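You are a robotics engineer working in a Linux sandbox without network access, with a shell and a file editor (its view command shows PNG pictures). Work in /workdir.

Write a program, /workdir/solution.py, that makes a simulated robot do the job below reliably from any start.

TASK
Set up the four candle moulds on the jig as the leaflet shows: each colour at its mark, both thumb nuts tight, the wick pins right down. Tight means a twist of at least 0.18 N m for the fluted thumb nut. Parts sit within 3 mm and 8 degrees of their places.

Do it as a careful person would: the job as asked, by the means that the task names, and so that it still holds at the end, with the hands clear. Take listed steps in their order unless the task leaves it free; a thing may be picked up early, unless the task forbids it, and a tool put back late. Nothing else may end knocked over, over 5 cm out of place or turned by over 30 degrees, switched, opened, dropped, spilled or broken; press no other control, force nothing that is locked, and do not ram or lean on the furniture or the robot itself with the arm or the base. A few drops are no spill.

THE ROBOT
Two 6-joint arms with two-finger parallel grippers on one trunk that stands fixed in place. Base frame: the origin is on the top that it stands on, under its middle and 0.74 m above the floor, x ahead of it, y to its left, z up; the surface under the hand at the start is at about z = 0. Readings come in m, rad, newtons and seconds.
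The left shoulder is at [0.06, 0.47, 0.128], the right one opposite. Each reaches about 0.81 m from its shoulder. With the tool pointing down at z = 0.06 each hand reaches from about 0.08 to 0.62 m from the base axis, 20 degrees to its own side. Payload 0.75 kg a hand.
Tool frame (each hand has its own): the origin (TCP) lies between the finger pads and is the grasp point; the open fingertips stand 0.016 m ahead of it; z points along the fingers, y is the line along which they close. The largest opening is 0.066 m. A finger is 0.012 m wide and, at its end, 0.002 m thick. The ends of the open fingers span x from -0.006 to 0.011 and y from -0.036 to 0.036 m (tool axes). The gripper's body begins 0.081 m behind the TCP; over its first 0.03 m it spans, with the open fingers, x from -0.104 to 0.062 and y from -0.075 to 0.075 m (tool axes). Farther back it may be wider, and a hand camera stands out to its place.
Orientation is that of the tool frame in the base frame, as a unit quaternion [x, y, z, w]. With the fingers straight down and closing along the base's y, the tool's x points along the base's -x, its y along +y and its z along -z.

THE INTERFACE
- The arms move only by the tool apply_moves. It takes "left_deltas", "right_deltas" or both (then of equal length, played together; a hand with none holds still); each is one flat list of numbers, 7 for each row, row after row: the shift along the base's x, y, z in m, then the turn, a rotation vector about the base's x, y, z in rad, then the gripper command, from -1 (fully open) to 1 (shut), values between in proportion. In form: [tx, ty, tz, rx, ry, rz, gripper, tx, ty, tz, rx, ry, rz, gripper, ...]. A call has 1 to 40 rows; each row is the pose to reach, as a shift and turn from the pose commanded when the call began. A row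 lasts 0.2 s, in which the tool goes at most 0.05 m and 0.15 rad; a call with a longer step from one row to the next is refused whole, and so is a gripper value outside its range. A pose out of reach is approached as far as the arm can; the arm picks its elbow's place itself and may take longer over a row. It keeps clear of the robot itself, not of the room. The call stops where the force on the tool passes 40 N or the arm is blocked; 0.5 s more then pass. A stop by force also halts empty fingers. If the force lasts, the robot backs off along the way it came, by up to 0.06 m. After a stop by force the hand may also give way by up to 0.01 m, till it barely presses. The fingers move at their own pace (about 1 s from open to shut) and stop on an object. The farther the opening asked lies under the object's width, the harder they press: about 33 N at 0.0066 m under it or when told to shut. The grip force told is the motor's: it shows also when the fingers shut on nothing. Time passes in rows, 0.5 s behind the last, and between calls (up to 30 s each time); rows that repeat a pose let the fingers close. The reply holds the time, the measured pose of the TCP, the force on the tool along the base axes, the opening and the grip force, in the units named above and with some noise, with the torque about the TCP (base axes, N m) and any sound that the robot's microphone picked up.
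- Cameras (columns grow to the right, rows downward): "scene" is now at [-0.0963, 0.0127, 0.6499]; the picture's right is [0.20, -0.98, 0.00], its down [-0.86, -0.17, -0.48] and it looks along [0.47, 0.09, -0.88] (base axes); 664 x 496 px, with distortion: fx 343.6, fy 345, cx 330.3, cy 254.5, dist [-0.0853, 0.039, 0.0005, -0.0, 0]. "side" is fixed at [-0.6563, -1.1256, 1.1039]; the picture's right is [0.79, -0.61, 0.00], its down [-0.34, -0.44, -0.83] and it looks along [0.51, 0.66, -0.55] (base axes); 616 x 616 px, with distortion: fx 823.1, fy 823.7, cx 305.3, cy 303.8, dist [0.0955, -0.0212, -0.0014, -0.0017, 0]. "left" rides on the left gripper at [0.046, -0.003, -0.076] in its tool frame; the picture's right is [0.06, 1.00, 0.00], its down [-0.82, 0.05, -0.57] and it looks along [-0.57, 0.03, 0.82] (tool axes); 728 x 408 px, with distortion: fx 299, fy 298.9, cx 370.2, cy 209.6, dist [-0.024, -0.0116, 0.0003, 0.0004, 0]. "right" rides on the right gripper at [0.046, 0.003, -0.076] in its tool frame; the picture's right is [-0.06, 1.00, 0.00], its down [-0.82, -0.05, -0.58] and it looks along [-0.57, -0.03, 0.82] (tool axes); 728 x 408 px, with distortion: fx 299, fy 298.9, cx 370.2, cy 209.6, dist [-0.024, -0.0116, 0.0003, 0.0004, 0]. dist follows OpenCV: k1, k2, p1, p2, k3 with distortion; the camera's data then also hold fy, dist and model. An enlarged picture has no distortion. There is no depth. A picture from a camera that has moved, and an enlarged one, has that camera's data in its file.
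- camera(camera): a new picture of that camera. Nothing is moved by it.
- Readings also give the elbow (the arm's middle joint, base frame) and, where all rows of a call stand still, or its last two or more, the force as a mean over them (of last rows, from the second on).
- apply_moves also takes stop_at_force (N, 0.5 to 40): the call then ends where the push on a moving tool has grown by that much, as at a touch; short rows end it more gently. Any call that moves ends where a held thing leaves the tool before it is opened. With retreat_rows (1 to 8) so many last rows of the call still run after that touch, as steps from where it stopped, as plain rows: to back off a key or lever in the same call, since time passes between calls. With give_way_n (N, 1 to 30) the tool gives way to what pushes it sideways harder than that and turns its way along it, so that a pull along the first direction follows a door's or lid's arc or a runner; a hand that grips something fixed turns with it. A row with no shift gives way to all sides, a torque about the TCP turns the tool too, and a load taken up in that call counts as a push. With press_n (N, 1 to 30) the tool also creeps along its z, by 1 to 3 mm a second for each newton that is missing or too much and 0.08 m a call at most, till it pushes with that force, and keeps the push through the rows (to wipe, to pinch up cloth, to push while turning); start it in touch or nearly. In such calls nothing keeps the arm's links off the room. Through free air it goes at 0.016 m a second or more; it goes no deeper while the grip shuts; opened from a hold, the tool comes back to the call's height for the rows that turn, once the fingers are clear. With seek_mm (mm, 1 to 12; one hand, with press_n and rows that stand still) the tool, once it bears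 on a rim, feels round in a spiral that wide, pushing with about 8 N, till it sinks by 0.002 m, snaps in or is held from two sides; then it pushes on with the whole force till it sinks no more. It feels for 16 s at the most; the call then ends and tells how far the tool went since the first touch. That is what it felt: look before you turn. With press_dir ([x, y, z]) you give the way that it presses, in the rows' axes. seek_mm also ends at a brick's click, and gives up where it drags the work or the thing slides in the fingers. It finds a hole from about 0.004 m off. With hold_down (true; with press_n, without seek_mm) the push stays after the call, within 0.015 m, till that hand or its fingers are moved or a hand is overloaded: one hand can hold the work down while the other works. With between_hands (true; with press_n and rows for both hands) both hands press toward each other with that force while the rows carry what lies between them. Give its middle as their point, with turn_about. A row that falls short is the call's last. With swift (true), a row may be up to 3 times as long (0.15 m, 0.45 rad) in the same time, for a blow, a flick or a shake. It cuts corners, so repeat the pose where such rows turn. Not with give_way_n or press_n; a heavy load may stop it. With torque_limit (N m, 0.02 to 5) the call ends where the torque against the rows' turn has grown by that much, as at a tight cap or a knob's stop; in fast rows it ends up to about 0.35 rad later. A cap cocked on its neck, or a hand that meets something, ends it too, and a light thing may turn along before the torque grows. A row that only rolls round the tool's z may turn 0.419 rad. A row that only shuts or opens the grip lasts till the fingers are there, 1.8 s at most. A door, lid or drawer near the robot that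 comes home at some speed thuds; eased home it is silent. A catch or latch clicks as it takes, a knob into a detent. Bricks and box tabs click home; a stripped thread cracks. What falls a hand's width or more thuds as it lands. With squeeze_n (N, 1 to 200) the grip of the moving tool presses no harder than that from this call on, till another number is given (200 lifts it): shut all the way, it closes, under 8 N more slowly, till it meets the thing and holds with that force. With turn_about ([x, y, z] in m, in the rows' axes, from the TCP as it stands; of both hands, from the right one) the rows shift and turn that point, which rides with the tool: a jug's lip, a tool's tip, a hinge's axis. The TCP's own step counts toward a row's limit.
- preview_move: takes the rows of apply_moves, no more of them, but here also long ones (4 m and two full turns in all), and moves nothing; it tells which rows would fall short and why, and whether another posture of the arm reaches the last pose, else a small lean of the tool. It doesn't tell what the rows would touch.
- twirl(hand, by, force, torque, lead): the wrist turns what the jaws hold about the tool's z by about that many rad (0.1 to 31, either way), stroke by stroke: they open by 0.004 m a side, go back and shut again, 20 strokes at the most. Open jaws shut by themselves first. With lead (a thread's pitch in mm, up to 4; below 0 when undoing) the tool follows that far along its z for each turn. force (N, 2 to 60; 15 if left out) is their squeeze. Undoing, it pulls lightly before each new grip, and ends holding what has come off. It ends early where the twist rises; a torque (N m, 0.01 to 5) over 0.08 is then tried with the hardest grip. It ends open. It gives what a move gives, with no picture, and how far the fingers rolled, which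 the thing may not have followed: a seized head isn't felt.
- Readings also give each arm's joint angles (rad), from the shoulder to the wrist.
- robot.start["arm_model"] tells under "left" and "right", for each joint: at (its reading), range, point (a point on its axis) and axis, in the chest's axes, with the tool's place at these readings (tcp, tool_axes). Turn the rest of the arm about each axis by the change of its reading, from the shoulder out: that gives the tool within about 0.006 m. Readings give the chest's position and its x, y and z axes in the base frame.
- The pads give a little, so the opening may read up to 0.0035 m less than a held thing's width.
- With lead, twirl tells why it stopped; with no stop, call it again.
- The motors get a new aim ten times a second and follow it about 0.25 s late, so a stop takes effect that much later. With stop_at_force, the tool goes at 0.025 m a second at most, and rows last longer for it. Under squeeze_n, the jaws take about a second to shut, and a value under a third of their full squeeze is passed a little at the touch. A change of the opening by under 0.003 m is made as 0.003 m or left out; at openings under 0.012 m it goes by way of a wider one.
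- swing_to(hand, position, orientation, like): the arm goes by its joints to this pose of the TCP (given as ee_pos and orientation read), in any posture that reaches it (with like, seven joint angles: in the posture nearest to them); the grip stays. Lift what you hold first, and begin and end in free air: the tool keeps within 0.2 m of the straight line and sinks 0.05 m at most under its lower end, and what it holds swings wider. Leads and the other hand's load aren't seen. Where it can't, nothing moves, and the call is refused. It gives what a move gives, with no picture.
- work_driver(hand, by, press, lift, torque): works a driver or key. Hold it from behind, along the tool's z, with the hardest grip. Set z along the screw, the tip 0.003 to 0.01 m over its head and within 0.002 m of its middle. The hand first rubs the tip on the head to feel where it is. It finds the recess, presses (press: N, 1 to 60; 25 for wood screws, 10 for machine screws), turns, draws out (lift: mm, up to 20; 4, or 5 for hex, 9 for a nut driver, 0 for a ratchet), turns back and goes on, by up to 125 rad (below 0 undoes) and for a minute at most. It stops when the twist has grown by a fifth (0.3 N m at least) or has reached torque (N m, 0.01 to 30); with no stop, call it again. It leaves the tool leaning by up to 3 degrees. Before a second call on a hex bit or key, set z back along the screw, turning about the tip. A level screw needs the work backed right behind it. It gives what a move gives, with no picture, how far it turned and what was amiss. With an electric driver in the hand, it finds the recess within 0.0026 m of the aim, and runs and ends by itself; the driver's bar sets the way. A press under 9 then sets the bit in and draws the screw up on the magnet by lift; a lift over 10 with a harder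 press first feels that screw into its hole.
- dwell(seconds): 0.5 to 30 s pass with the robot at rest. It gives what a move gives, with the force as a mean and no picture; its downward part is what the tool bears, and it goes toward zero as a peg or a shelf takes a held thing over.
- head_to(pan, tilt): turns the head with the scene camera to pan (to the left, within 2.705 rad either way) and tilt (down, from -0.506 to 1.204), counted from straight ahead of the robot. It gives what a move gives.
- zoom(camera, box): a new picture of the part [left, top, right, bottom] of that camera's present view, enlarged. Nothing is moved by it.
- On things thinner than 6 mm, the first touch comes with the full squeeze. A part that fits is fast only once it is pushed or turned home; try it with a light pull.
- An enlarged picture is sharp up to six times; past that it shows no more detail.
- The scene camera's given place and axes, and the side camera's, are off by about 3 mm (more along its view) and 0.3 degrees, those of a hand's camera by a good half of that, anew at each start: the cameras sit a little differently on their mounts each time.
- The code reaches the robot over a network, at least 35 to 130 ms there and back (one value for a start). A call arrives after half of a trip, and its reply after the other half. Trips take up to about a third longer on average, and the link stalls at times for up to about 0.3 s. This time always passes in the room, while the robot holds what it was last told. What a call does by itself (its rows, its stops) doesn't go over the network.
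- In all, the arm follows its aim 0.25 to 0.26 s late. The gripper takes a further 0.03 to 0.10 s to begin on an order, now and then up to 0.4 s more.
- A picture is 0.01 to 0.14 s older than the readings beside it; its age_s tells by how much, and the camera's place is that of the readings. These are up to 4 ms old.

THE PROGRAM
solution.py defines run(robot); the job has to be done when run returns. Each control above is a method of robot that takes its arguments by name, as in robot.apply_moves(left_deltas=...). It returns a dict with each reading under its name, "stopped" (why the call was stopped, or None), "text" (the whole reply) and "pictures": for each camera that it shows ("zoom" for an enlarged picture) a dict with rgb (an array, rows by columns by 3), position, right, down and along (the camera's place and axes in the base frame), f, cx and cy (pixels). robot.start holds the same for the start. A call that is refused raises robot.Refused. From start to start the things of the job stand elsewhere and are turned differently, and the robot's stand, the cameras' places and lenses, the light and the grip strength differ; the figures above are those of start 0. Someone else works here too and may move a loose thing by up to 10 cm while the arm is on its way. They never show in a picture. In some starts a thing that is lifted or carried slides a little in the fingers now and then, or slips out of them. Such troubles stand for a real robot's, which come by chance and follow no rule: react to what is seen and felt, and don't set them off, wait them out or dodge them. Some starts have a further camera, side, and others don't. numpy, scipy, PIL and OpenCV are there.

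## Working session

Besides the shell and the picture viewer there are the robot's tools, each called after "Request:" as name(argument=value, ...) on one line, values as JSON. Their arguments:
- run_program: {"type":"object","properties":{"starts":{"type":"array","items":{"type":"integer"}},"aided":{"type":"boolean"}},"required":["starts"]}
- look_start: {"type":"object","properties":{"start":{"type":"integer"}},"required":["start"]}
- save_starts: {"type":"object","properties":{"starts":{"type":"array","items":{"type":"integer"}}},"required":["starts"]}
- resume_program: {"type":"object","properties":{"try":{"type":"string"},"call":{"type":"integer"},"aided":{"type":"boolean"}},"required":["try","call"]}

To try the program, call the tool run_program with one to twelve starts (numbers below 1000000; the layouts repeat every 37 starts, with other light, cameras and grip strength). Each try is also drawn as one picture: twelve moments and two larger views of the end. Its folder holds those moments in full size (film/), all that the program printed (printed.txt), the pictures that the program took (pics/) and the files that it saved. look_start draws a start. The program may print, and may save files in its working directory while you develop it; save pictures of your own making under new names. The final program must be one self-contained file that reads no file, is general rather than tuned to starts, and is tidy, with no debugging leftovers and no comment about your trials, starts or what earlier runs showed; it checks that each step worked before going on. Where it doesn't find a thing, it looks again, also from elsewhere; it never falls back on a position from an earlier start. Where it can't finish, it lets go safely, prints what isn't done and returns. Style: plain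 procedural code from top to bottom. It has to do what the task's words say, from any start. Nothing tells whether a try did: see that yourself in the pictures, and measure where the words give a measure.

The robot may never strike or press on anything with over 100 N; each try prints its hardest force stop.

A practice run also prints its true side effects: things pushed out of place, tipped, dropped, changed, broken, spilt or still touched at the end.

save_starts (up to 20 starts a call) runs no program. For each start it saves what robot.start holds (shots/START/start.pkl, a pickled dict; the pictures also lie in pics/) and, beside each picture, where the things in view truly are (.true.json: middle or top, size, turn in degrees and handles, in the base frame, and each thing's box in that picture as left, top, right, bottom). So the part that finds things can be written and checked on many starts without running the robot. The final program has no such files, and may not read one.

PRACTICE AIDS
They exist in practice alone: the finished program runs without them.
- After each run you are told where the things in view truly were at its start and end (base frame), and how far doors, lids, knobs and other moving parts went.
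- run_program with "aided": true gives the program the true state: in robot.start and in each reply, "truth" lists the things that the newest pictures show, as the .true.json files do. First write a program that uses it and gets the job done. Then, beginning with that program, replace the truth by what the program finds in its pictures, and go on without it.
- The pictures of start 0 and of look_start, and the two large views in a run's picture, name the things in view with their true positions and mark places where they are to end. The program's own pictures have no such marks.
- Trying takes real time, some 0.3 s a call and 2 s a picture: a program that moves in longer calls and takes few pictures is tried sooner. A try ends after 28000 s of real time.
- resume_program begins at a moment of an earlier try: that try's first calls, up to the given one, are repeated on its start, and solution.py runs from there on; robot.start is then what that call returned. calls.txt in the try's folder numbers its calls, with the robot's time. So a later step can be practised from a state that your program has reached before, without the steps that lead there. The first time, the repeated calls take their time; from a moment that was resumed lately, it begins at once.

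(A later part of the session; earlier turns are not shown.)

```bash
cd /workdir; cat src/e_arm.py src/g_find.py
```

```text
# ---------------------------------------------------------------- the arms

HANDS = ("left", "right")
SHOULDER = {"left": np.array([0.06, 0.47, 0.128]), "right": np.array([0.06, -0.47, 0.128])}
SIGNS = {"left": np.array([-1, 1, 1, -1, 1, -1]), "right": np.ones(6)}
UPPER_ARM, FOREARM, WRIST_TO_TCP, BEND = 0.30594, 0.300, 0.1997, 0.1974
LOWEST = np.array([-2.6, -1.7, 0.62, -2.6, 0.3, -2.98])
HIGHEST = np.array([2.6, 1.15, 2.72, 2.6, 2.15, 2.98])
SAG_AND_FRICTION = np.array([[0, 3.0], [-22.8, 17.6], [-5.6, 8.5], [0, 3.5], [0, 4.6], [0, 3.0]]) * 1e-3
SCATTER = np.array([2, 2.8, 4, 2, 3.3, 2.5]) * 1e-3
FULL_OPEN = 66 * MM
MAST = np.linspace([0, 0, 0.07], [-0.16, 0, 0.57], 26)
LOCAL_DOUBT = np.r_[[1.2 * MM] * 3, [0.25 * DEG] * 3]
ERROR_DOUBT = np.r_[[0.03] * 6, [5 * MM] * 3, [0.015] * 3, [0.7 * MM] * 3, [0.003] * 3, 0.05, 0.05, 0.1, 0.1, LOCAL_DOUBT]

cell = {}
arms = {}


class Trouble(Exception):
    """A step has gone wrong and has to be begun again."""


def attitude(heading, tilt=0.0, cant=0.0):
    """Fingers down, the hand camera looking toward the heading, the fingertips swung that way by the tilt and aside by the cant."""
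    return rot_z(heading) @ rot_of([cant, 0, 0]) @ rot_y(-tilt) @ np.diag([-1.0, 1, -1])


def forward(hand, q):
    """The tool's pose at these joint angles, and its Jacobian."""
    waist = rot_z(q[0])
    forearm = waist @ rot_y(q[1] + q[2])
    rolled = forearm @ rot_z(q[3])
    R = rolled @ rot_y(q[4]) @ rot_z(q[5])
    elbow = SHOULDER[hand] + waist @ rot_y(q[1] + BEND)[:, 2] * UPPER_ARM
    wrist = elbow + forearm[:, 2] * FOREARM
    p = wrist + R[:, 2] * WRIST_TO_TCP
    axes = np.array([[0, 0, 1.0], waist[:, 1], waist[:, 1], forearm[:, 2], rolled[:, 1], R[:, 2]])
    hinges = np.array([SHOULDER[hand], SHOULDER[hand], elbow, wrist, wrist, wrist])
    return make_pose(p, R), np.vstack([np.cross(axes, p - hinges).T, axes.T])


def backward(hand, T, roll=0.0):
    """The joint angles for a pose, with the wrist's roll nearest to the one given; out of reach the arm is straight."""
    w = T[:3, 3] - T[:3, 2] * WRIST_TO_TCP - SHOULDER[hand]
    waist = np.arctan2(w[1], w[0])
    bend = np.arccos(np.clip((w @ w - UPPER_ARM ** 2 - FOREARM ** 2) / (2 * UPPER_ARM * FOREARM), -1, 1))
    raised = np.arctan2(length(w[:2]), w[2]) - np.arctan2(FOREARM * np.sin(bend), UPPER_ARM + FOREARM * np.cos(bend))
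    M = (rot_z(waist) @ rot_y(raised + bend)).T @ T[:3, :3]
    return np.array([waist, raised - BEND, bend + BEND, np.arctan2(M[1, 2], M[0, 2]), np.arccos(np.clip(M[2, 2], -1, 1)),
                     roll + wrap(np.arctan2(M[2, 1], -M[2, 0]) - roll)])


def margin_of(q):
    return min((q - LOWEST).min(), (HIGHEST - q).min())


def about(offset):
    """Takes a shift and turn about one point to the same motion about a point that lies offset from it."""
    M = np.eye(6)
    M[:3, 3:] = np.cross(offset, np.eye(3))
    return M


def error_basis(hand, q):
    """How the true tool pose follows from joint offsets, the arm's mount, the tool's mount, sag and a local rest."""
    T, J = forward(hand, q)
    out = length((T[:3, 3] - 0.15 * T[:3, 2] - SHOULDER[hand])[:2])
    sag = np.c_[J[:, 1] * (out - 0.45), J[:, 2] * (np.sin(q[1] + q[2]) - 1), J[:, 3] * J[2, 3], J[:, 4] * J[2, 4]]
    return np.hstack([J, about(T[:3, 3] - SHOULDER[hand]), np.kron(np.eye(2), T[:3, :3]), sag, np.eye(6)])


def tool_pose(hand, q=None):
    """Where the tool truly is at these joint readings, as far as the pictures have told."""
    q, error = arms[hand]["q"] if q is None else q, arms[hand]["error"]
    return nudged(forward(hand, q + error[:6])[0], error_basis(hand, q)[:, 6:] @ error[6:])


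def joints_for(hand, T, roll=0.0):
    """The joint readings at which the tool truly has this pose."""
    error = arms[hand]["error"]
    q = backward(hand, T, roll)
    for _ in range(2):
        q = backward(hand, nudged(T, -error_basis(hand, q)[:, 6:] @ error[6:]), roll) - error[:6]
    return q


def take_readings(reply):
    for hand, arm in arms.items():
        q = np.array(reply[hand + "_joint angles"])[[0, 1, 3, 4, 5, 6]] * SIGNS[hand]
        T, J = forward(hand, q)
        read = make_pose(reply[hand + "_ee_pos"], Rotation.from_quat(reply[hand + "_orientation"]).as_matrix())
        weighed = J.T / np.square([0.1 * MM] * 3 + [0.0007] * 3)
        arm["q"] = q + np.linalg.solve(weighed @ J + np.eye(6) / 0.0006 ** 2, weighed @ gap(read, T))
        arm["width"], arm["squeeze"] = reply[hand + "_width"], reply[hand + "_grip_force"]
        arm["twist"] = -read[:3, 2] @ reply[hand + "_torque"]
    return reply


def set_up_arms(start):
    for hand in HANDS:
        arms[hand] = {"error": np.zeros(len(ERROR_DOUBT)), "doubt": np.diag(ERROR_DOUBT ** 2), "opening": FULL_OPEN,
                      "lag": np.zeros((6, 2)), "lag doubt": np.array([np.diag([0.7, 0.4]) * s * s for s in SCATTER]),
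                      "holds": None, "in step": False, "knows jig": False}
    take_readings(start)
    for hand, arm in arms.items():
        arm["command"], arm["looked at"] = arm["q"].copy(), arm["q"].copy()
        arm["eye"] = inverse(forward(hand, arm["q"])[0]) @ make_view(start["pictures"][hand])["read"]


def lag_at(hand, q):
    """For each joint, how far its command must be ahead for the weight, and for friction either way."""
    out = UPPER_ARM * np.sin(q[1] + BEND) + FOREARM * np.sin(q[1] + q[2])
    return SAG_AND_FRICTION + arms[hand]["lag"] + np.outer(np.eye(6)[1], [-0.056, 0.038]) * (out - 0.45)


def lose_command(hand):
    """After a call that ends where it likes, the command is taken to lie where the arm has come to rest."""
    arms[hand]["command"], arms[hand]["in step"] = arms[hand]["q"].copy(), False


def regain_command(hand):
    """In free air, an absolute move to about where the tool is makes its commanded pose known again."""
    arm = arms[hand]
    command = np.clip(arm["q"] + lag_at(hand, arm["q"]) @ [1, 0], LOWEST, HIGHEST)
    T, like = forward(hand, command)[0], np.insert(arm["q"] * SIGNS[hand], 2, 0)
    try:
        take_readings(cell["robot"].swing_to(hand=hand, position=T[:3, 3].tolist(), like=like.tolist(),
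                                             orientation=Rotation.from_matrix(T[:3, :3]).as_quat().tolist()))
        arm["command"], arm["in step"] = command, True
    except cell["robot"].Refused:
        pass


def strays(hand, q, shift, turn):
    """Whether the tool is farther than by a shift or a turn from where these joint angles would have it."""
    off = gap(forward(hand, q)[0], forward(hand, arms[hand]["q"])[0])
    return length(off[:3]) > shift or length(off[3:]) > turn


def send(hand, commands, turn=0.13, **options):
    """Plays joint commands, in as many rows and calls as they need; a row turns by no more than turn."""
    arm, rows, last = arms[hand], [], arms[hand]["command"]
    for command in commands:
        steps = np.array([forward(hand, q)[1] @ (command - last) for q in np.linspace(last, command, 3)])
        count = max(length(steps[:, :3]).max() / 0.044, length(steps[:, 3:]).max() / turn, np.abs(command - last).max() / turn)
        rows += list(np.linspace(last, command, int(count) + 2)[1:])
        last = command
    grip = float(np.clip(1 - 2 * arm["opening"] / FULL_OPEN, -1, 1))
    while rows:
        count = 40 if np.abs(np.array(rows[:40]) - arm["command"]).sum(1).max() < 2.8 else 16
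        part, rows = rows[:count], rows[count:]
        start = forward(hand, arm["command"])[0]
        deltas = [float(v) for q in part for v in np.r_[gap(forward(hand, q)[0], start), grip]]
        reply = take_readings(cell["robot"].apply_moves(**{hand + "_deltas": deltas}, **options))
        arm["command"] = part[-1]
        if reply["stopped"] or strays(hand, part[-1] - lag_at(hand, part[-1])[:, 0], 50 * MM, 20 * DEG):
            lose_command(hand)
            raise Trouble(f"the {hand} arm was stopped: {reply['stopped'] or 'it does not follow'}")


def drive(hand, path, free=True):
    """Leads the joints through these readings; each command is ahead by what weight and friction hold back.

    Moves through free air teach how much that is, or show that the arm is out of step with its command.
    """
    arm, commands = arms[hand], []
    last, way, run = arm["q"], np.zeros(6), np.zeros(6)
    for q in path:
        moves = np.abs(q - last) > np.where(way * (q - last) > 0, 0, 0.001)
        turned = moves & (np.sign(q - last) != way)
        run = np.where(turned, 0, run) + moves * np.abs(q - last)
        way, last = np.where(moves, np.sign(q - last), way), np.where(moves, q, last)
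        commands.append(last + (lag_at(hand, last) * np.c_[np.ones(6), way]).sum(1))
    send(hand, commands)
    if free and strays(hand, last, 11 * MM, 2.5 * DEG):
        arm["in step"], arm["lag"] = False, arm["lag"] / 2
    if free and arm["in step"]:
        for j in np.flatnonzero(run > 0.006):
            H, P = np.array([1, way[j]]), arm["lag doubt"][j] + np.diag([0.02, 0.004]) * SCATTER[j] ** 2
            gain = P @ H / (H @ P @ H + SCATTER[j] ** 2)
            arm["lag"][j] += gain * np.clip(last[j] - arm["q"][j], -3 * SCATTER[j], 3 * SCATTER[j])
            arm["lag doubt"][j] = P - np.outer(gain, H @ P)


def relax(hand):
    """Takes the push off the tool where it stands."""
    drive(hand, [arms[hand]["q"]], free=False)


def set_fingers(hand, opening, **options):
    relax(hand)
    arms[hand]["opening"] = float(np.clip(opening, 0, FULL_OPEN))
    send(hand, [arms[hand]["command"]], **options)


def glide(hand, goal, step=0.02, free=True):
    """Moves the tool along a straight line, by about step metres a row."""
    start, path = tool_pose(hand), [arms[hand]["q"]]
    way = gap(goal, start)
    for s in np.linspace(0, 1, int(max(length(way[:3]) / step, length(way[3:]) / 0.12)) + 2)[1:]:
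        path.append(joints_for(hand, nudged(start, s * way), path[-1][5]))
    if margin_of(path[-1]) < -0.06:
        raise Trouble(f"the {hand} arm does not reach that far")
    drive(hand, path[1:], free=free)


def eased(hand, T, roll=0.0):
    """The joints for a pose in passing; where the arm does not reach it, the tool leans outward until it does."""
    out = T[:3, 3] - SHOULDER[hand]
    axis = np.array([out[1], -out[0], 0]) / length(out[:2])
    for lean in np.arange(0, 60, 2) * DEG:
        q = joints_for(hand, nudged(T, np.r_[0, 0, 0, lean * axis]), roll)
        if q[2] > LOWEST[2] and q[4] < HIGHEST[4]:
            break
    return q


def along_line(hand, start, end, roll):
    """The joints along a straight way on which the tool does not turn."""
    way = end[:3, 3] - start[:3, 3]
    return [eased(hand, shifted(start, s * way), roll) for s in np.linspace(0, 1, int(length(way) / 0.03) + 2)]


def lift(hand, rise):
    """Takes the tool straight up from what it may be touching."""
    tool = tool_pose(hand)
    drive(hand, along_line(hand, tool, shifted(tool, [0, 0, rise]), arms[hand]["q"][5])[1:], free=False)


def raised(T, height):
    """The pose taken up to a height, and further if the back of a tilted hand hangs lower than its fingertips."""
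    overhang = max(0.112 * T[2, 0] + 0.108 * T[2, 2], 0)
    return shifted(T, [0, 0, max(height + overhang - T[2, 3], 0)])


def roomy(T):
    """The pose moved away from tall things until the hand can turn freely."""
    tall = np.vstack([cell.get("big things", np.zeros((0, 3))), MAST + [0.03, 0.02, 0], MAST + [0.03, -0.02, 0]])
    tall = tall[tall[:, 2] > 0.2, :2]
    for _ in range(3):
        away = T[:2, 3] - tall[length(T[:2, 3] - tall).argmin()]
        T = shifted(T, np.r_[away * max(0.145 / length(away) - 1, 0), 0])
    return T


def way_out(hand, T, roll, height):
    """The joints along the way from a pose straight up to a height, and on to where the hand can turn."""
    top = raised(T, height)
    return along_line(hand, T, top, roll) + along_line(hand, top, roomy(top), roll)[1:]


def travel(hand, goal, height):
    """Takes the tool up to a height, across, and down to the goal."""
    for _ in range(2):
        up = way_out(hand, tool_pose(hand), arms[hand]["q"][5], height)
        if not arms[hand]["in step"]:
            drive(hand, up[1:], free=False)
            regain_command(hand)
            up = up[-1:] * 2
        down = way_out(hand, goal, joints_for(hand, goal)[5], height)[::-1]
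        across = np.linspace(up[-1], down[0], int(np.abs(down[0] - up[-1]).max() / 0.1) + 2)[1:-1]
        across = [eased(hand, roomy(raised(tool_pose(hand, q), height)), q[5]) for q in across]
        drive(hand, up[1:] + up[-1:] + across + down[:1] + down)
        if not strays(hand, down[-1], 11 * MM, 2.5 * DEG):
            return
    raise Trouble(f"the {hand} arm does not get to where it is sent")


def park(hand):
    """Takes the hand out to its own side, clear of the work and of the head camera's view."""
    goal = make_pose(SHOULDER[hand] + [0.21, 0, 0.172], attitude(0))
    if length(tool_pose(hand)[:3, 3] - goal[:3, 3]) > 0.04:
        travel(hand, goal, 0.2)


# ---------------------------------------------------------------- finding things in a picture

JIG = jig_model()
HUE = {"bar": "iron", "nut": "brass", "pin": "black"}
SPAN = {"seal": 54 * MM, "tube": 48 * MM, "cap": 48 * MM, "bar": 26 * MM, "nut": 30 * MM, "pin": 18 * MM, "jig": 90 * MM}


def ramp(x, zero, one):
    return np.clip((x - zero) / (one - zero), 0, 1)


def wood_of(view):
    """The table's colour in a picture (logarithms), which all other colours are measured from."""
    c = np.log(view["rgb"][::4, ::4].reshape(-1, 3) + 12)
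    red, blue = c[:, 0] - c[:, 1], c[:, 2] - c[:, 1]
    wooden = (red > 0) & (red < 0.3) & (blue < -0.13) & (blue > -0.6) & (c[:, 1] > 4.6)
    return np.median(c[wooden], 0) if wooden.sum() > 100 else np.log([222, 200, 156])


def likeness(view, hue):
    """For each pixel, how well it has one of the kit's colours (0 to 1)."""
    if "tint" not in view["cache"]:
        c = np.log(cv2.GaussianBlur(view["rgb"], (0, 0), 0.8) + 12) - np.float32(view.setdefault("wood", wood_of(view)))
        view["cache"]["tint"] = c[..., 0] - c[..., 1], c[..., 2] - c[..., 1], c.mean(2)
    red, blue, light = view["cache"]["tint"]
    if hue == "pink":
        return ramp(blue, 0.05, 0.15) * ramp(red, -0.01, 0.05) * ramp(blue - 1.2 * red, 0.3, 0.18) * ramp(light, -1.5, -1.1)
    if hue == "purple":
        return ramp(blue - 1.2 * red, 0.1, 0.22) * ramp(red, -0.01, 0.05) * ramp(light, -1.5, -1.1)
    if hue == "teal":
        return ramp(red, -0.11, -0.18) * ramp(blue, -0.08, 0.02)
    if hue == "deep teal":
        return ramp(red, -0.25, -0.45) * ramp(blue, -0.15, 0.0)
    if hue == "yellow":
        return ramp(-blue - 2 * red, 0.03, 0.15) * ramp(blue, -0.03, -0.1)
    if hue == "brass":
        return ramp(blue, -0.3, -0.5) * ramp(red, 0.1, 0.2)
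    if hue == "steel":
        return ramp(blue, 0.04, 0.14) * ramp(np.abs(red + 0.42 * blue), 0.14, 0.08) * ramp(light, -1.4, -1.1)
    if hue == "iron":
        return likeness(view, "steel") * ramp(light, -0.1, -0.3)
    if hue == "black":
        return ramp(light, -0.6, -0.9) * ramp(blue, -0.25, -0.1) * ramp(np.abs(red), 0.3, 0.2)
    return ramp(np.abs(red - 0.02), 0.16, 0.1) * ramp(blue, 0.15, 0.1) * ramp(blue, -0.4, -0.3)


def colour_map(view, hue):
    """Where a picture has a colour, leaving out the dark things that reach in from its border: those are the robot."""
    if "robot" not in view["cache"]:
        dark = (likeness(view, "black") + likeness(view, "iron") > 0.3).astype(np.uint8)
        labels = cv2.connectedComponents(cv2.morphologyEx(dark, cv2.MORPH_CLOSE, np.ones((3, 3))))[1]
        view["cache"]["robot"] = np.isin(labels, np.r_[labels[0], labels[-1], labels[:, 0], labels[:, -1]]) & (labels > 0)
    return likeness(view, hue) * ~(view["cache"]["robot"] & (hue in ("black", "iron")))


def level_map(view, image, centre, radius, z, cell_size):
    """An image laid on the level z around a centre, and the place of each of its cells."""
    steps = np.arange(-radius, radius + cell_size / 2, cell_size)
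    grid = np.stack(np.meshgrid(centre[0] + steps, centre[1] + steps, [z], indexing="ij"), -1)[:, :, 0]
    pixels = project(view, grid)
    return sample(image, pixels) * in_frame(view, pixels, 0), grid


def in_the_open(points):
    """Which points lie before the big things at the back of the table."""
    feet = cell.get("big things", np.zeros((0, 3)))
    feet = feet[feet[:, 2] == 0]
    front = np.full(400, np.inf)
    np.minimum.at(front, np.rint(feet[:, 1] / 0.01).astype(int) + 200, feet[:, 0])
    return points[:, 0] < front[np.rint(np.clip(points[:, 1], -1.9, 1.9) / 0.01).astype(int) + 200] - 5 * MM


def likely_places(view, image, span, centre, radius, z, count, others=()):
    """The middles of the best patches of a size in an image of likeness, leaving out those that the other bodies make."""
    flat, grid = level_map(view, image, centre, radius + span, z, 3 * MM)
    eye = view["pose"][:3, 3]
    behind = eye + (grid[flat > 0.1] - eye) * (eye[2] + 2 * MM) / (eye[2] - z)
    flat[flat > 0.1] *= unhidden(eye, behind, others) & in_the_open(grid[flat > 0.1])
    size = span / (3 * MM)
    contrast = cv2.GaussianBlur(flat, (0, 0), 0.4 * size) - 0.8 * cv2.GaussianBlur(flat, (0, 0), 0.9 * size)
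    peaks = (contrast >= cv2.dilate(contrast, np.ones((int(size / 2) | 1,) * 2))) & (contrast > 0.03)
    peaks &= length(grid[..., :2] - centre[:2]) < radius
    return grid[peaks][np.argsort(-contrast[peaks])[:count]]


def close_up(camera, view, point, radius):
    """An enlarged picture of what lies around a point in a camera's present view."""
    size = np.array(view["rgb"].shape[1::-1])
    half = size * np.clip(radius * view["f"][0] / carry(inverse(view["pose"]), point)[2] / size[1], 1 / 12, 0.49)
    middle = np.clip(project(view, point), half, size - half)
    picture = cell["robot"].zoom(camera=camera, box=np.r_[middle - half, middle + half].astype(int).tolist())["pictures"]["zoom"]
    return dict(make_view(picture, view["pose"]), wood=view.setdefault("wood", wood_of(view)))


def patch_of(view, point, radius, grain=MM):
    """The part of a picture around a point, resampled so that a pixel there is about one grain."""
    scale = carry(inverse(view["pose"]), point)[2] / view["f"][0] / grain
    half = int(radius / grain)
    offset = half - scale * project(view, point)
    source = view["rgb"] if scale > 0.6 else cv2.blur(view["rgb"], (int(1 / scale + 0.5),) * 2)
    rgb = cv2.warpAffine(source, np.c_[np.eye(2) * scale, offset], (2 * half + 1,) * 2, borderMode=cv2.BORDER_REPLICATE)
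    return dict(view, rgb=rgb, f=view["f"] * scale, centre=view["centre"] * scale + offset, cache={},
                wood=view.setdefault("wood", wood_of(view)))


def covered(view, bodies, stride=2):
    """Which pixels of a picture the bodies cover."""
    height, width = view["rgb"].shape[:2]
    pixels = np.stack(np.meshgrid(np.arange(0, width, stride), np.arange(0, height, stride)), -1)
    hidden = ~unhidden(view["pose"][:3, 3], onto_level(view, pixels, -2 * MM), bodies).reshape(pixels.shape[:2])
    return cv2.warpAffine(hidden.astype(np.float32), np.eye(2, 3) * stride, (width, height), borderMode=cv2.BORDER_REPLICATE)


def colour_stencil(view, model, pose, free=1.0):
    """Weights that are positive on a body's image and negative on a seam around it; of a pin, only the head is black."""
    inside = covered(view, [(dict(model, solids=model["solids"][:1]) if model["black"] else model, pose)])
    seam = (cv2.dilate(inside, np.ones((11, 11))) - cv2.dilate(inside, np.ones((3, 3)))) * free
    return inside * free / max((inside * free).sum(), 0.4 * inside.sum(), 1) - 0.6 * seam / max(seam.sum(), 1)


def slid_onto(patch, hue, model, pose, z, reach):
    """The body shifted over the level z to where its colour and its edges match best, and how well they do."""
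    _, pixels, normals = edges_in_view(patch, [(model, pose)])
    stencil = np.zeros(patch["rgb"].shape, np.float32)
    stencil[..., 0] = colour_stencil(patch, model, pose)
    np.add.at(stencil[..., 1:], tuple(np.rint(pixels[:, ::-1]).astype(int).T), 1.5 * doubled(normals) / max(len(pixels), 20))
    image = np.dstack([likeness(patch, hue), edge_energy(patch, 1.3)]).astype(np.float32)
    score = cv2.matchTemplate(image, stencil[reach:-reach, reach:-reach], cv2.TM_CCORR)
    shift = np.array(np.unravel_index(score.argmax(), score.shape))[::-1] - reach
    middle = np.array(patch["rgb"].shape[:2]) // 2
    a, b = onto_level(patch, [middle, middle + shift], z)
    return score.max(), shifted(pose, b - a)


def middle_of(model, pose):
    return carry(pose, (model["points"].min(0) + model["points"].max(0)) / 2)


def radius_of(model):
    return length(np.ptp(model["points"], axis=0)) / 2


def colour_match(view, hue, model, pose, others):
    """How well a body's image has its colour and its surroundings have not, where other bodies do not hide them."""
    middle, radius = middle_of(model, pose), radius_of(model)
    patch, eye = patch_of(view, middle, radius + 10 * MM, max(MM, radius / 60)), view["pose"][:3, 3]
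    nearer = [(m, p) for m, p in others if length(p[:3, 3] - eye) < length(pose[:3, 3] - eye) and m is not JIG]
    return float((likeness(patch, hue) * colour_stencil(patch, model, pose, 1 - covered(patch, nearer, 3))).sum())


def spot(view, kind, hue, model, stances, centre, radius, others=(), loose=(1.5 * MM, 0.5 * DEG), count=6):
    """The places within a radius where a thing may be, in one of the stances, as (score, pose), best first.

    loose tells how far its height and its lean may differ from the stance's.
    """
    z = np.mean([middle_of(model, stance)[2] for stance in stances])
    grain = max(MM, radius_of(model) / 70)
    guesses, found = [], []
    for place in [np.r_[centre[:2], z], *likely_places(view, colour_map(view, hue), SPAN[kind], centre, radius, z, count, others)]:
        reach = int((8 * MM + 0.35 * radius_of(model)) / grain)
        patch = patch_of(view, place, radius_of(model) + (reach + 5) * grain, grain)
        starts = [shifted(stance, (place - middle_of(model, stance)) * [1, 1, 0]) for stance in stances]
        guesses.append(max((slid_onto(patch, hue, model, pose, z, reach) for pose in starts), key=lambda guess: guess[0]))
    for rough, pose in sorted(guesses, key=lambda guess: -guess[0]):
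        middle = middle_of(model, pose)
        if rough > 0.35 and len(found) < 5 and all(length(middle_of(model, other) - middle) > 4 * MM for _, other in found):
            coarse = 2.5 * grain * view["f"][0] / length(middle - view["pose"][:3, 3])
            motion, share, _ = fit_edges([view], [(model, pose)], [4 * MM, 4 * MM, loose[0], loose[1], loose[1], 8 * DEG], others,
                                         middle, (max(4, 1.5 * coarse), max(3, coarse), 3, 2, 2))
            found.append((share * max(colour_match(view, hue, model, motion @ pose, others), 0) ** 0.5, motion @ pose))
    return sorted(found, key=lambda fit: -fit[0])


def period_of(part):
    """The least turn about its axis that leaves a part the same; nothing for a round one."""
    sides = {"bar": 2, "nut": 12, "pin": 0}.get(part["kind"], SIDES.get(part["colour"]))
    return 2 * np.pi / sides if sides else 0.0


def like(part, pose, model_pose):
    """Of the poses in which a part looks the same as in this one, that which is nearest to the model pose."""
    turn, period = yaw_of(inverse(pose) @ model_pose), period_of(part)
    return spun(pose, turn - wrap(turn, period) if period else turn)


def flipped(part, pose):
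    """The part upside down in the same space."""
    return pose @ make_pose([0, 0, HEIGHT[part["kind"]] * MM], np.diag([1.0, -1, -1]))


def lowest_of(part, pose):
    return carry(pose, part["model"]["points"])[:, 2].min() - 0.4 * MM


def resting(part, pose, point):
    """The pose shifted so that the part rests on a level with its middle over a point of that level."""
    return shifted(pose, point - np.r_[middle_of(part["model"], pose)[:2], lowest_of(part, pose)])


def turned_stances(stance, period, step):
    return [make_pose([0, 0, 0], rot_z(yaw)) @ stance for yaw in np.linspace(0, period, max(1, round(period / step)), False)]


def upright_stances(part):
    """A part standing on the table."""
    return turned_stances(np.eye(4), period_of(part), (9 if part["kind"] == "bar" else 15) * DEG)


def lying_stances(part):
    """A tube on its side."""
    return turned_stances(make_pose([0, 0, (BORE[part["colour"]] + 3.3) * MM], rot_y(90 * DEG)), np.pi, 12 * DEG)


def new_part(kind, colour=None):
    return {"kind": kind, "colour": colour, "name": f"{colour} {kind}" if colour else kind, "model": part_model(kind, colour),
            "hue": "deep teal" if colour == "teal" and kind != "tube" else HUE.get(kind, colour),
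            "pose": None, "last seen": None, "seat": None, "stopovers": 0, "mishaps": 0, "hunts": 0}


def spot_part(view, part, stances, centre, radius, others=(), **options):
    return spot(view, part["kind"], part["hue"], part["model"], stances, centre, radius, others, **options)


def largest_patch(mask):
    labels = cv2.connectedComponents(mask.astype(np.uint8), connectivity=4)[1]
    return labels == np.bincount(labels[labels > 0], minlength=1).argmax()


def big_things(view, beyond):
    """Points on the leaflet, the box, the tins and the wall: the feet of all that is large and not table."""
    strange = (1 - likeness(view, "wood")) * (1 - likeness(view, "black"))
    flat, grid = level_map(view, strange, np.array([beyond + 0.1, 0.1]), 0.9, 0.0, 4 * MM)
    table = largest_patch(cv2.morphologyEx((flat < 0.5).astype(np.uint8), cv2.MORPH_OPEN, np.ones((3, 3))))
    mask = largest_patch(cv2.morphologyEx((~table).astype(np.uint8), cv2.MORPH_OPEN, np.ones((23, 23))) * (grid[..., 0] > beyond))
    feet = grid[(np.cumsum(mask, 0) == 1) & mask][::2]
    return np.vstack([feet + [0.15 * z, 0, z] for z in np.arange(0.0, 0.26, 0.015)])
```

```bash
cd /workdir; cat src/h_survey.py src/k_hunt.py src/l_main.py
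```

```text
# ---------------------------------------------------------------- the survey of the table

SURE, LIKELY = 0.55, 0.42
TABLE_REACH = 0.72

parts = []
places = []


def rack_model():
    model = new_model()
    add_prism(model, 4, (12, 85), 0, RACK_TOP)
    return model


RACK = rack_model()


def head_view(picture):
    view = make_view(picture)
    view["pose"] = view["read"] @ cell.get("head error", np.eye(4))
    return view


def panorama():
    """The head camera's whole view in three times the detail, put together from nine enlarged pictures."""
    plain = cell["plain"] = head_view(cell["robot"].camera(camera="scene")["pictures"]["scene"])
    height, width = plain["rgb"].shape[:2]
    f, size = 3 * plain["f"][0], (3 * width, 3 * height)
    total, weight = np.zeros(size[::-1] + (3,), np.float32), np.full(size[::-1], 1e-6, np.float32)
    for left in np.linspace(0, 0.64 * width, 3):
        for top in np.linspace(0, 0.64 * height, 3):
            box = [int(left), int(top), int(left + 0.36 * width), int(top + 0.36 * height)]
            tile = head_view(cell["robot"].zoom(camera="scene", box=box)["pictures"]["zoom"])
            scale = f / tile["f"][0]
            warp = np.c_[np.eye(2) * scale, 3 * plain["centre"] - scale * tile["centre"]]
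            rows, columns = (np.minimum(np.arange(n), np.arange(n)[::-1]) for n in tile["rgb"].shape[:2])
            fade = cv2.warpAffine(np.minimum.outer(rows, columns).astype(np.float32), warp, size)
            total += cv2.warpAffine(tile["rgb"], warp, size, borderMode=cv2.BORDER_REPLICATE) * fade[..., None]
            weight += fade
    return dict(plain, rgb=total / weight[..., None], f=np.array([f, f]), centre=3 * plain["centre"], dist=np.zeros(5), cache={})


def find_jig(view):
    """Finds the jig, and from its standing level on the table how far the head camera is off."""
    stances = [make_pose([0, 0, 0], rot_z(yaw)) for yaw in np.arange(-24, 25, 6) * DEG]
    found = spot(view, "jig", "steel", JIG, stances, np.array([0.28, 0.0]), 0.4, loose=(4 * MM, 0.4 * DEG), count=8)
    if not found or found[0][0] < SURE:
        return False
    seen, along = found[0][1], view["pose"][:3, 2]
    cell["jig"] = make_pose(seen[:3, 3] - along * seen[2, 3] / along[2], rot_z(yaw_of(seen)))
    view["pose"] = cell["plain"]["pose"] = cell["jig"] @ inverse(seen) @ view["pose"]
    cell["head error"] = inverse(view["read"]) @ view["pose"]
    cell["big things"] = big_things(view, cell["jig"][0, 3] + 0.12)
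    return True


def list_the_work():
    """The parts, and their places in the order of the leaflet."""
    for kind in SEAT_Z:
        spots = [(None, y) for y in STUD_Y] if kind in ("bar", "nut") else STATION_Y.items()
        for colour, y in spots:
            part = new_part(kind, None if kind == "pin" else colour)
            name = f"{colour} {kind}" if colour else f"{'left' if y > 0 else 'right'} {kind}"
            pose = cell["jig"] @ make_pose([0, y * MM, SEAT_Z[kind] * MM], rot_z(90 * DEG))
            parts.append(part)
            places.append({"kind": kind, "colour": part["colour"], "name": name, "y": y, "pose": pose, "part": None})


def places_for(part):
    return [place for place in places if place["part"] is None and (place["kind"], place["colour"]) == (part["kind"], part["colour"])]


def body_of(part):
    return part["model"], part["pose"]


def lose(part):
    """Forgets where a part is, but not where it was last."""
    if part["seat"]:
        part["seat"]["part"] = None
    if part["pose"] is not None:
        part["last seen"] = middle_of(*body_of(part))
    part["seat"] = part["pose"] = None


def fixed_bodies():
    """The jig and what is seated on it."""
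    return [(JIG, cell["jig"])] + [body_of(part) for part in parts if part["seat"]]


def loose_parts():
    held = [arm["holds"] for arm in arms.values()]
    return [part for part in parts if not part["seat"] and not any(part is other for other in held)]


def loose_bodies():
    """The rack and the parts that are known to lie about."""
    rack = [(RACK, cell["rack"])] if "rack" in cell else []
    return rack + [body_of(part) for part in loose_parts() if part["pose"] is not None]


def all_bodies(but=None):
    return [body for body in fixed_bodies() + loose_bodies() if but is None or body[1] is not but["pose"]]


def near(bodies, point, radius):
    return [(model, pose) for model, pose in bodies if length((middle_of(model, pose) - point)[:2]) < radius + radius_of(model)]


def is_taken(part, pose, share=0.35):
    """Whether another part is already known to be there, within a share of their sizes."""
    middle = middle_of(part["model"], pose)
    return any(length(middle_of(*body_of(other)) - middle) < share * (SPAN[part["kind"]] + SPAN[other["kind"]])
               for other in parts if other is not part and other["pose"] is not None)


def levelled(part, pose, stance):
    """A pose that was fitted, put back on the stance's height and lean."""
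    turned = make_pose([0, 0, 0], rot_z(yaw_of(pose @ inverse(stance)))) @ stance
    return shifted(turned, (middle_of(part["model"], pose) - middle_of(part["model"], turned)) * [1, 1, 0])


def sightings(view, part, others, odd):
    """Where on the table a part may be, as (score, pose); odd says whether it may also have fallen over."""
    kinds = [upright_stances(part)] + ([lying_stances(part)] if odd and part["kind"] == "tube" else [])
    return [(score, levelled(part, pose, stances[0])) for stances in kinds
            for score, pose in spot_part(view, part, stances, cell["jig"][:3, 3], TABLE_REACH, others)]


def recognise(view, wanted):
    """Gives each wanted part the place that matches it best: first the plain cases, then those half hidden or fallen."""
    for least, odd in ((SURE, False), (LIKELY, True)):
        missing, bodies = [part for part in wanted if part["pose"] is None], all_bodies()
        found = {part["name"]: part for part in missing}
        found = {name: sightings(view, part, bodies, odd) for name, part in found.items()}
        for score, pose, part in sorted([(*fit, part) for part in missing for fit in found[part["name"]]], key=lambda fit: -fit[0]):
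            if score > least and part["pose"] is None and not is_taken(part, pose):
                part["pose"] = pose


def is_there(view, part, pose, slack, least):
    """Whether a part is seen at about a pose; nothing where it would be too well hidden to tell."""
    body, middle = (part["model"], pose), middle_of(part["model"], pose)
    others = near(all_bodies(part), middle, 0.12)
    if len(edges_in_view(view, [body], others)[0]) < max(0.3 * len(edges_in_view(view, [body])[0]), 20):
        return None
    motion, share, _ = fit_edges([view], [body], [slack, slack, 0.5 * MM, 0.3 * DEG, 0.3 * DEG, 2 * DEG], others, middle, (5, 3, 2, 2))
    colour = max(colour_match(view, part["hue"], part["model"], motion @ pose, others), 0)
    return bool(share * colour ** 0.5 > least and length(carry(motion, middle) - middle) < 3 * slack)


def pins_in(rack):
    return [rack @ make_pose([0, y * RACK_PITCH * MM, PIN_FOOT * MM]) for y in (-1.5, -0.5, 0.5, 1.5)]


def find_rack(view):
    """The rack is under a row of evenly spaced black heads."""
    pin, best = part_model("pin"), (0.5, None)
    heads = likely_places(view, colour_map(view, "black"), SPAN["pin"], cell["jig"][:3, 3], TABLE_REACH, (PIN_FOOT + 100) * MM, 40)
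    for a, b in itertools.combinations(heads * [1, 1, 0], 2):
        for share in (-0.5, 0.5, 1.5) if abs(length(b - a) - RACK_PITCH * MM) < 7 * MM else ():
            rack = make_pose(a + share * (b - a), rot_z(np.arctan2(a[0] - b[0], b[1] - a[1])))
            motion, fitted, _ = fit_edges([view], [(RACK, rack)] + [(pin, pose) for pose in pins_in(rack)],
                                          [4 * MM, 4 * MM, 0.2 * MM, 0.1 * DEG, 0.1 * DEG, 4 * DEG], reaches=(12, 8, 4, 3, 2))
            best = max(best, (fitted, motion @ rack), key=lambda fit: fit[0])
    if best[1] is not None:
        cell["rack"] = make_pose(best[1][:3, 3] * [1, 1, 0], rot_z(yaw_of(best[1])))


def find_pins(view, wanted):
    """Gives the wanted pins those holes of the rack that are seen to have one."""
    if "rack" not in cell:
        find_rack(view)
    for pose in pins_in(cell["rack"]) if "rack" in cell else ():
        if wanted and not is_taken(wanted[0], pose) and is_there(view, wanted[0], pose, 2.5 * MM, 0.25):
            wanted.pop(0)["pose"] = pose


def look_round(pan, tilt):
    """Turns the head and takes in its whole view, placed by the jig where that is in sight."""
    take_readings(cell["robot"].head_to(pan=float(pan), tilt=float(tilt)))
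    view = panorama()
    if "jig" in cell:
        motion, share, _ = fit_edges([view], fixed_bodies(), [2 * MM] * 3 + [0.2 * DEG] * 3, (), view["pose"][:3, 3], (8, 5, 3, 2))
        view["pose"] = inverse(motion) @ view["pose"] if share > 0.5 else view["pose"]
    return view


def check_seats(view):
    """A seated part that has nothing on it may have been knocked off."""
    filled = [place for place in places if place["part"]]
    for index, place in enumerate(filled):
        bare = not any(abs(other["y"] - place["y"]) < 50 for other in filled[index + 1:])
        if bare and is_there(view, place["part"], place["part"]["pose"], 1.2 * MM, 0.2) is False:
            place["part"]["mishaps"] = 2
            lose(place["part"])


def survey():
    """With both hands out of the way, finds the jig and the loose parts from the head camera.

    A part that has had two mishaps may lie anyhow, and is left to the hunt.
    """
    for hand in HANDS:
        park(hand)
    for pan in (np.arctan2(cell["jig"][1, 3], 0.75),) if "jig" in cell else (0.05, 0.5, -0.4):
        view = look_round(pan, 1.0)
        if "jig" in cell or find_jig(view):
            break
    else:
        raise Trouble("the jig is not to be found")
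    if not places:
        list_the_work()
    check_seats(view)
    for part in loose_parts():
        if part["pose"] is not None and (part["mishaps"] > 1 or is_there(view, part, part["pose"], 2.5 * MM, 0.3) is False):
            lose(part)
    wanted = [part for part in loose_parts() if part["pose"] is None and part["mishaps"] < 2]
    find_pins(view, [part for part in wanted if part["kind"] == "pin"])
    recognise(view, [part for part in wanted if part["kind"] != "pin"])


# ---------------------------------------------------------------- the hunt for a part that may lie anyhow

SEARCH_STEPS = {"seal": (15, 20, 15), "tube": (15, 10, 20), "cap": (15, 20, 20), "bar": (22.5, 30, 8), "nut": (15, 20, 30), "pin": (15, 5, 30)}
LOOKOUT_Z = 0.19


def marks_model():
    model = new_model()
    for y in STATION_Y.values():
        add_solid(model, 4, (7, 18), PLATE_TOP - 2, PLATE_TOP + 2, (-38.1, y))
    return model


def lookalike_bodies(part):
    """The known things that could be taken for a part by their colour."""
    akin = [other for other in parts if not other["seat"] or (other["colour"] or other["kind"]) == (part["colour"] or part["kind"])]
    return [body_of(other) for other in akin if other["pose"] is not None] + [(marks_model(), cell["jig"])]


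def look_down_on(point, eyes, also=()):
    """Takes a picture of a point with a hand's camera, past other things and from another side than the eyes have it."""
    bodies, best = near(all_bodies(), point, 0.15), (HOPELESS, None, None)
    sights = np.array([*point + np.array([[0, 0, 6], [18, 0, 6], [-18, 0, 6], [0, 18, 6], [0, -18, 6]]) * MM, *also])
    for hand, heading, tilt in itertools.product(HANDS, np.arange(0, 360, 30) * DEG, np.array([0, 16, 32, -16, -32]) * DEG):
        R = attitude(heading, tilt)
        eye, ray = R @ arms[hand]["eye"][:3, 3], R @ rot_y(-22 * DEG)[:, 2]
        height = raised(make_pose([0, 0, 0], R), LOOKOUT_Z)[2, 3] + eye[2]
        tool = make_pose(point + ray * (height - point[2]) / ray[2] - eye, R)
        cost = strain(hand, tool, 0) + length(roomy(tool)[:3, 3] - tool[:3, 3]) / MM + 5 * length(tool[:3, 3] - tool_pose(hand)[:3, 3])
        cost += sum(10 * ramp(ray @ (point - other) / length(point - other), np.cos(45 * DEG), 1) for other in eyes)
        if cost < best[0]:
            local = carry(inverse(tool @ arms[hand]["eye"]), sights)
            seen = unhidden(tool[:3, 3] + eye, sights, bodies + [(hand_model(66), tool)]) & (local[:, 1] > -0.6 * local[:, 2])
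            best = min(best, (cost + 15 * np.mean(~seen), hand, tool), key=lambda way: way[0])
    _, hand, tool = best
    if hand is None:
        return None
    take_turn(hand)
    arms[hand]["opening"] = FULL_OPEN
    travel(hand, tool, LOOKOUT_Z)
    view = dict(snap(hand), hand=hand)
    take_bearings(hand, view, fixed_bodies(), loose_bodies())
    return view


def without_fingers(view, hand):
    """A picture of a hand's camera with the fingers painted over in the table's colour."""
    fingers = cv2.GaussianBlur(cv2.dilate(covered(view, [hand_body(hand)], 4), np.ones((11, 11))), (0, 0), 3)[..., None]
    return dict(view, rgb=np.float32(view["rgb"] * (1 - fingers) + fingers * (np.exp(view["wood"]) - 12)), cache={})


def all_turns(part):
    """All the ways that a part can be turned, in steps that the fitting bridges."""
    lean_step, yaw_step, spin_step = np.array(SEARCH_STEPS[part["kind"]]) * DEG
    spins = turned_stances(np.eye(4), period_of(part), spin_step)
    return [stance @ spin for lean in np.arange(0, (91 if part["kind"] in REVERSIBLE else 181) * DEG, lean_step)
            for stance in turned_stances(make_pose([0, 0, 0], rot_y(lean)), 2 * np.pi, yaw_step / max(np.sin(lean), 1e-3)) for spin in spins]


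def crossing(eyes, points):
    """Where the rays from the eyes through the points come nearest to each other."""
    across = [1.001 * np.eye(3) - np.outer(p - eye, p - eye) / length(p - eye) ** 2 for eye, p in zip(eyes, points)]
    return np.linalg.solve(sum(across), sum(A @ p for A, p in zip(across, points)))


def scope_of(part):
    """The middle of a part's colour, how far the part extends from there, and how far off that middle may be guessed."""
    heart = np.array([0, 0, PINCH_Z["pin"] if part["kind"] == "pin" else HEIGHT[part["kind"]] / 2]) * MM
    slack = {"bar": 45, "tube": 30, "seal": 24, "cap": 22}.get(part["kind"], 16) * MM
    return heart, length(part["model"]["points"] - heart).max(), slack


def fit_anyhow(part, views, point):
    """The pose that fits the pictures best for a part that has the middle of its colour near a point, and how well it does."""
    model, hue, others = part["model"], part["hue"], near(all_bodies(), point, 0.15)
    heart, extent, slack = scope_of(part)
    grain, guesses, best = np.clip(extent / 60, 0.7 * MM, 1.1 * MM), [], (-np.inf, 0, None)
    patches = [patch_of(view, point, extent + slack + 6 * grain, grain) for view in views]
    for turn in all_turns(part):
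        pose = shifted(turn, point - carry(turn, heart))
        slid = [slid_onto(patch, hue, model, pose, point[2], int(slack / grain)) for patch in patches]
        middle = crossing([view["pose"][:3, 3] for view in views], [carry(fit, heart) for _, fit in slid])
        pose = shifted(pose, middle - point)
        guesses.append((sum(score for score, _ in slid) - ramp(lowest_of(part, pose), -8 * MM, -20 * MM), pose))
    patches = [patch_of(view, point, extent + slack, grain / 2) for view in views]
    for _, pose in sorted(guesses, key=lambda guess: -guess[0])[:24]:
        pose = fit_edges(patches, [(model, pose)], [4 * MM] * 3 + [10 * DEG] * 3, others, carry(pose, heart), (10, 8, 6, 4, 3, 3))[0] @ pose
        fits = [fit_edges([patch], [(model, pose)], [1.5 * MM] * 3 + [DEG] * 3, others, carry(pose, heart), (4, 2, 2)) for patch in patches]
        colour = np.mean([max(colour_match(patch, hue, model, fit[0] @ pose, others), 0) for patch, fit in zip(patches, fits)]) ** 0.5
        score = sum(evidence(patch, (model, fit[0] @ pose), others) for patch, fit in zip(patches, fits)) * colour
        if lowest_of(part, pose) > -5 * MM:
            best = max(best, (score, np.mean([fit[1] for fit in fits]) * min(colour / 0.38, 1), pose), key=lambda fit: fit[0])
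    return best[1:]


def laid(part, pose):
    """A fitted pose the right way up, and put onto the floor where it all but lies there."""
    pose = flipped(part, pose) if part["kind"] in REVERSIBLE and pose[2, 2] < 0 else pose
    middle = middle_of(part["model"], pose)
    floor = np.r_[middle[:2], floor_at(middle)]
    if lean_of(pose) < 4 * DEG and abs(pose[2, 3] - floor[2]) < 3 * MM:
        return make_pose(floor, rot_z(yaw_of(pose)))
    return resting(part, pose, floor) if lowest_of(part, pose) - floor[2] < 2.5 * MM else pose


def examine(part, eye, point):
    """Finds where on the ray from an eye to a point a part's colour is, and looks there from two sides; tells the pose if it is the part."""
    ray = point + np.outer(np.arange(0, 0.15, 3 * MM), (eye - point) / (eye - point)[2])
    ray = ray[unhidden(eye, ray, all_bodies()) | (ray[:, 2] > 0.14)]
    point, strength, views = ray[0], -0.1 * ray[:, 2], []
    radius = sum(scope_of(part)[1:])
    for attempt in range(4):
        view = look_down_on(point, [eye] + [view["pose"][:3, 3] for view in views], () if attempt else ray[::5])
        if view is None:
            break
        blur = 0.3 * SPAN[part["kind"]] * view["f"][0] / length(point - view["pose"][:3, 3])
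        colour = cv2.GaussianBlur(colour_map(view, part["hue"]) * (1 - covered(view, lookalike_bodies(part), 4)), (0, 0), blur)
        strength = strength + sample(colour, project(view, ray)[None])[0] * in_frame(view, project(view, ray)) * (1 - ray[:, 2])
        aim, point = point, ray[strength.argmax()]
        if length(point - aim) > 0.025:
            views = []
            continue
        views.append(without_fingers(close_up(view["hand"], view, point, radius), view["hand"]))
        if len(views) == 2:
            score, pose = fit_anyhow(part, views, point)
            return laid(part, pose) if score > 0.6 and not is_taken(part, pose, 0.12) else None
    return None


def outlooks(part):
    """Views in which to look for a part: the head's, a hand's of where it was last and of the jig's far side, the head's to both sides."""
    last = [] if part["last seen"] is None else [part["last seen"] * [1, 1, 0]]
    ahead = np.arctan2(cell["jig"][1, 3], 0.75)
    for where in [ahead, *last, *carry(cell["jig"], [[0.08, 0.1, 0], [0.08, -0.1, 0], [0.19, -0.3, 0]]), ahead + 0.9, ahead - 0.9]:
        for hand in () if np.ndim(where) else HANDS:
            park(hand)
        view = look_down_on(where, [cell["plain"]["pose"][:3, 3]]) if np.ndim(where) else look_round(where, 1.0)
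        if view is not None:
            yield view


def clues(part):
    """Where a part may be, as points low on the rays from an eye: on the place where it was last, or at a patch of its colour."""
    for place in places_for(part) if part["last seen"] is not None else ():
        if length((part["last seen"] - place["pose"][:3, 3])[:2]) < 0.025:
            yield place["pose"][:3, 3] + [0, 0, 0.5], place["pose"][:3, 3] * [1, 1, 0] + [0, 0, 5 * MM]
    for view in outlooks(part):
        for point in likely_places(view, colour_map(view, part["hue"]), SPAN[part["kind"]], cell["jig"][:3, 3], TABLE_REACH,
                                   5 * MM, 2, lookalike_bodies(part)):
            yield view["pose"][:3, 3], point


def find_anyhow(part):
    """Follows the clues until one leads to the part."""
    examined = []
    for eye, point in clues(part):
        if len(examined) < 8 and all(length(point - other) > 0.025 for other in examined):
            examined.append(point)
            pose = examine(part, eye, point)
            if pose is not None:
                return pose
    raise Trouble(f"the {part['name']} is not to be found")


def hunt(part):
    """Finds a part that is missing. If it is on its place it stays there: a nut is screwed on, a seal or a pin pressed down."""
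    part["hunts"] += 1
    part["pose"], part["mishaps"] = find_anyhow(part), 1
    rise, lean = {"seal": (21, 30), "nut": (19, 20), "pin": (14, 5)}.get(part["kind"], (0, 0))
    for place in places_for(part):
        off = gap(part["pose"], seat_in(place, part))
        if length(off[:2]) < 3 * MM and abs(off[2]) < 2 * MM and length(off[3:]) < 5 * DEG and part["kind"] != "nut":
            count_as_seated(part, place)
        elif length(off[:2]) < 3 * MM and off[2] < rise * MM and length(off[3:]) < lean * DEG:
            part["mishaps"] = 2
            settle(HANDS[int(place["pose"][1, 3] < 0)], part, place)


# ---------------------------------------------------------------- the job

MOST_TROUBLES, MOST_HUNTS, MOST_STEPS = 20, 6, 150


def free_hands():
    """After trouble: sets aside what a hand still holds, and opens fingers that are shut on anything else."""
    for hand, arm in arms.items():
        for _ in range(3):
            try:
                if arm["holds"]:
                    set_aside(hand)
            except (Trouble, cell["robot"].Refused) as trouble:
                print(f"Trouble: {trouble}.")
        try:
            if arm["holds"]:
                let_go(hand, arm["width"] + 12 * MM)
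            elif arm["opening"] == 0:
                set_fingers(hand, arm["width"] + 12 * MM)
        except (Trouble, cell["robot"].Refused) as trouble:
            print(f"Trouble: {trouble}.")


def kind_due():
    """The kind of part that the leaflet wants next, if any."""
    return next((place["kind"] for place in places if place["part"] is None), None)


def next_step():
    """Does what is due: a survey at each step of the leaflet and after trouble, the hunt for a missing part, or a move."""
    kind = kind_due()
    if not places or cell["surveyed"] != [kind]:
        survey()
        cell["surveyed"] = [kind_due()]
        return
    due = [part for part in loose_parts() if part["kind"] == kind]
    lost = [part for part in due if part["pose"] is None and (part["hunts"] < 3 or all(other["pose"] is None for other in due))]
    if lost:
        hunt(min(lost, key=lambda part: part["hunts"]))
        return
    for plan in (next_move, clearing_move):
        move = plan(kind)
        if move["cost"] < 4 * TOO_COSTLY:
            carry_out(move)
            return
    for part in due:
        part["mishaps"] = 2
    raise Trouble(f"no hand gets at a {kind}")


def run(robot):
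    cell["robot"], cell["surveyed"], troubles = robot, [], 0
    set_up_arms(robot.start)
    for _ in range(MOST_STEPS):
        if cell["surveyed"] == [None] or troubles == MOST_TROUBLES or any(part["hunts"] > MOST_HUNTS for part in parts):
            break
        try:
            next_step()
        except (Trouble, robot.Refused) as trouble:
            print(f"Trouble: {trouble}.")
            cell["surveyed"], troubles = [], troubles + 1
            free_hands()
    for hand in HANDS:
        try:
            park(hand)
        except (Trouble, robot.Refused) as trouble:
            print(f"Trouble: {trouble}.")
    undone = [place["name"] for place in places if place["part"] is None] if places else ["everything: the jig was not found"]
    print("Not done: " + ", ".join(undone) + "." if undone else "All four moulds are set up.")
```

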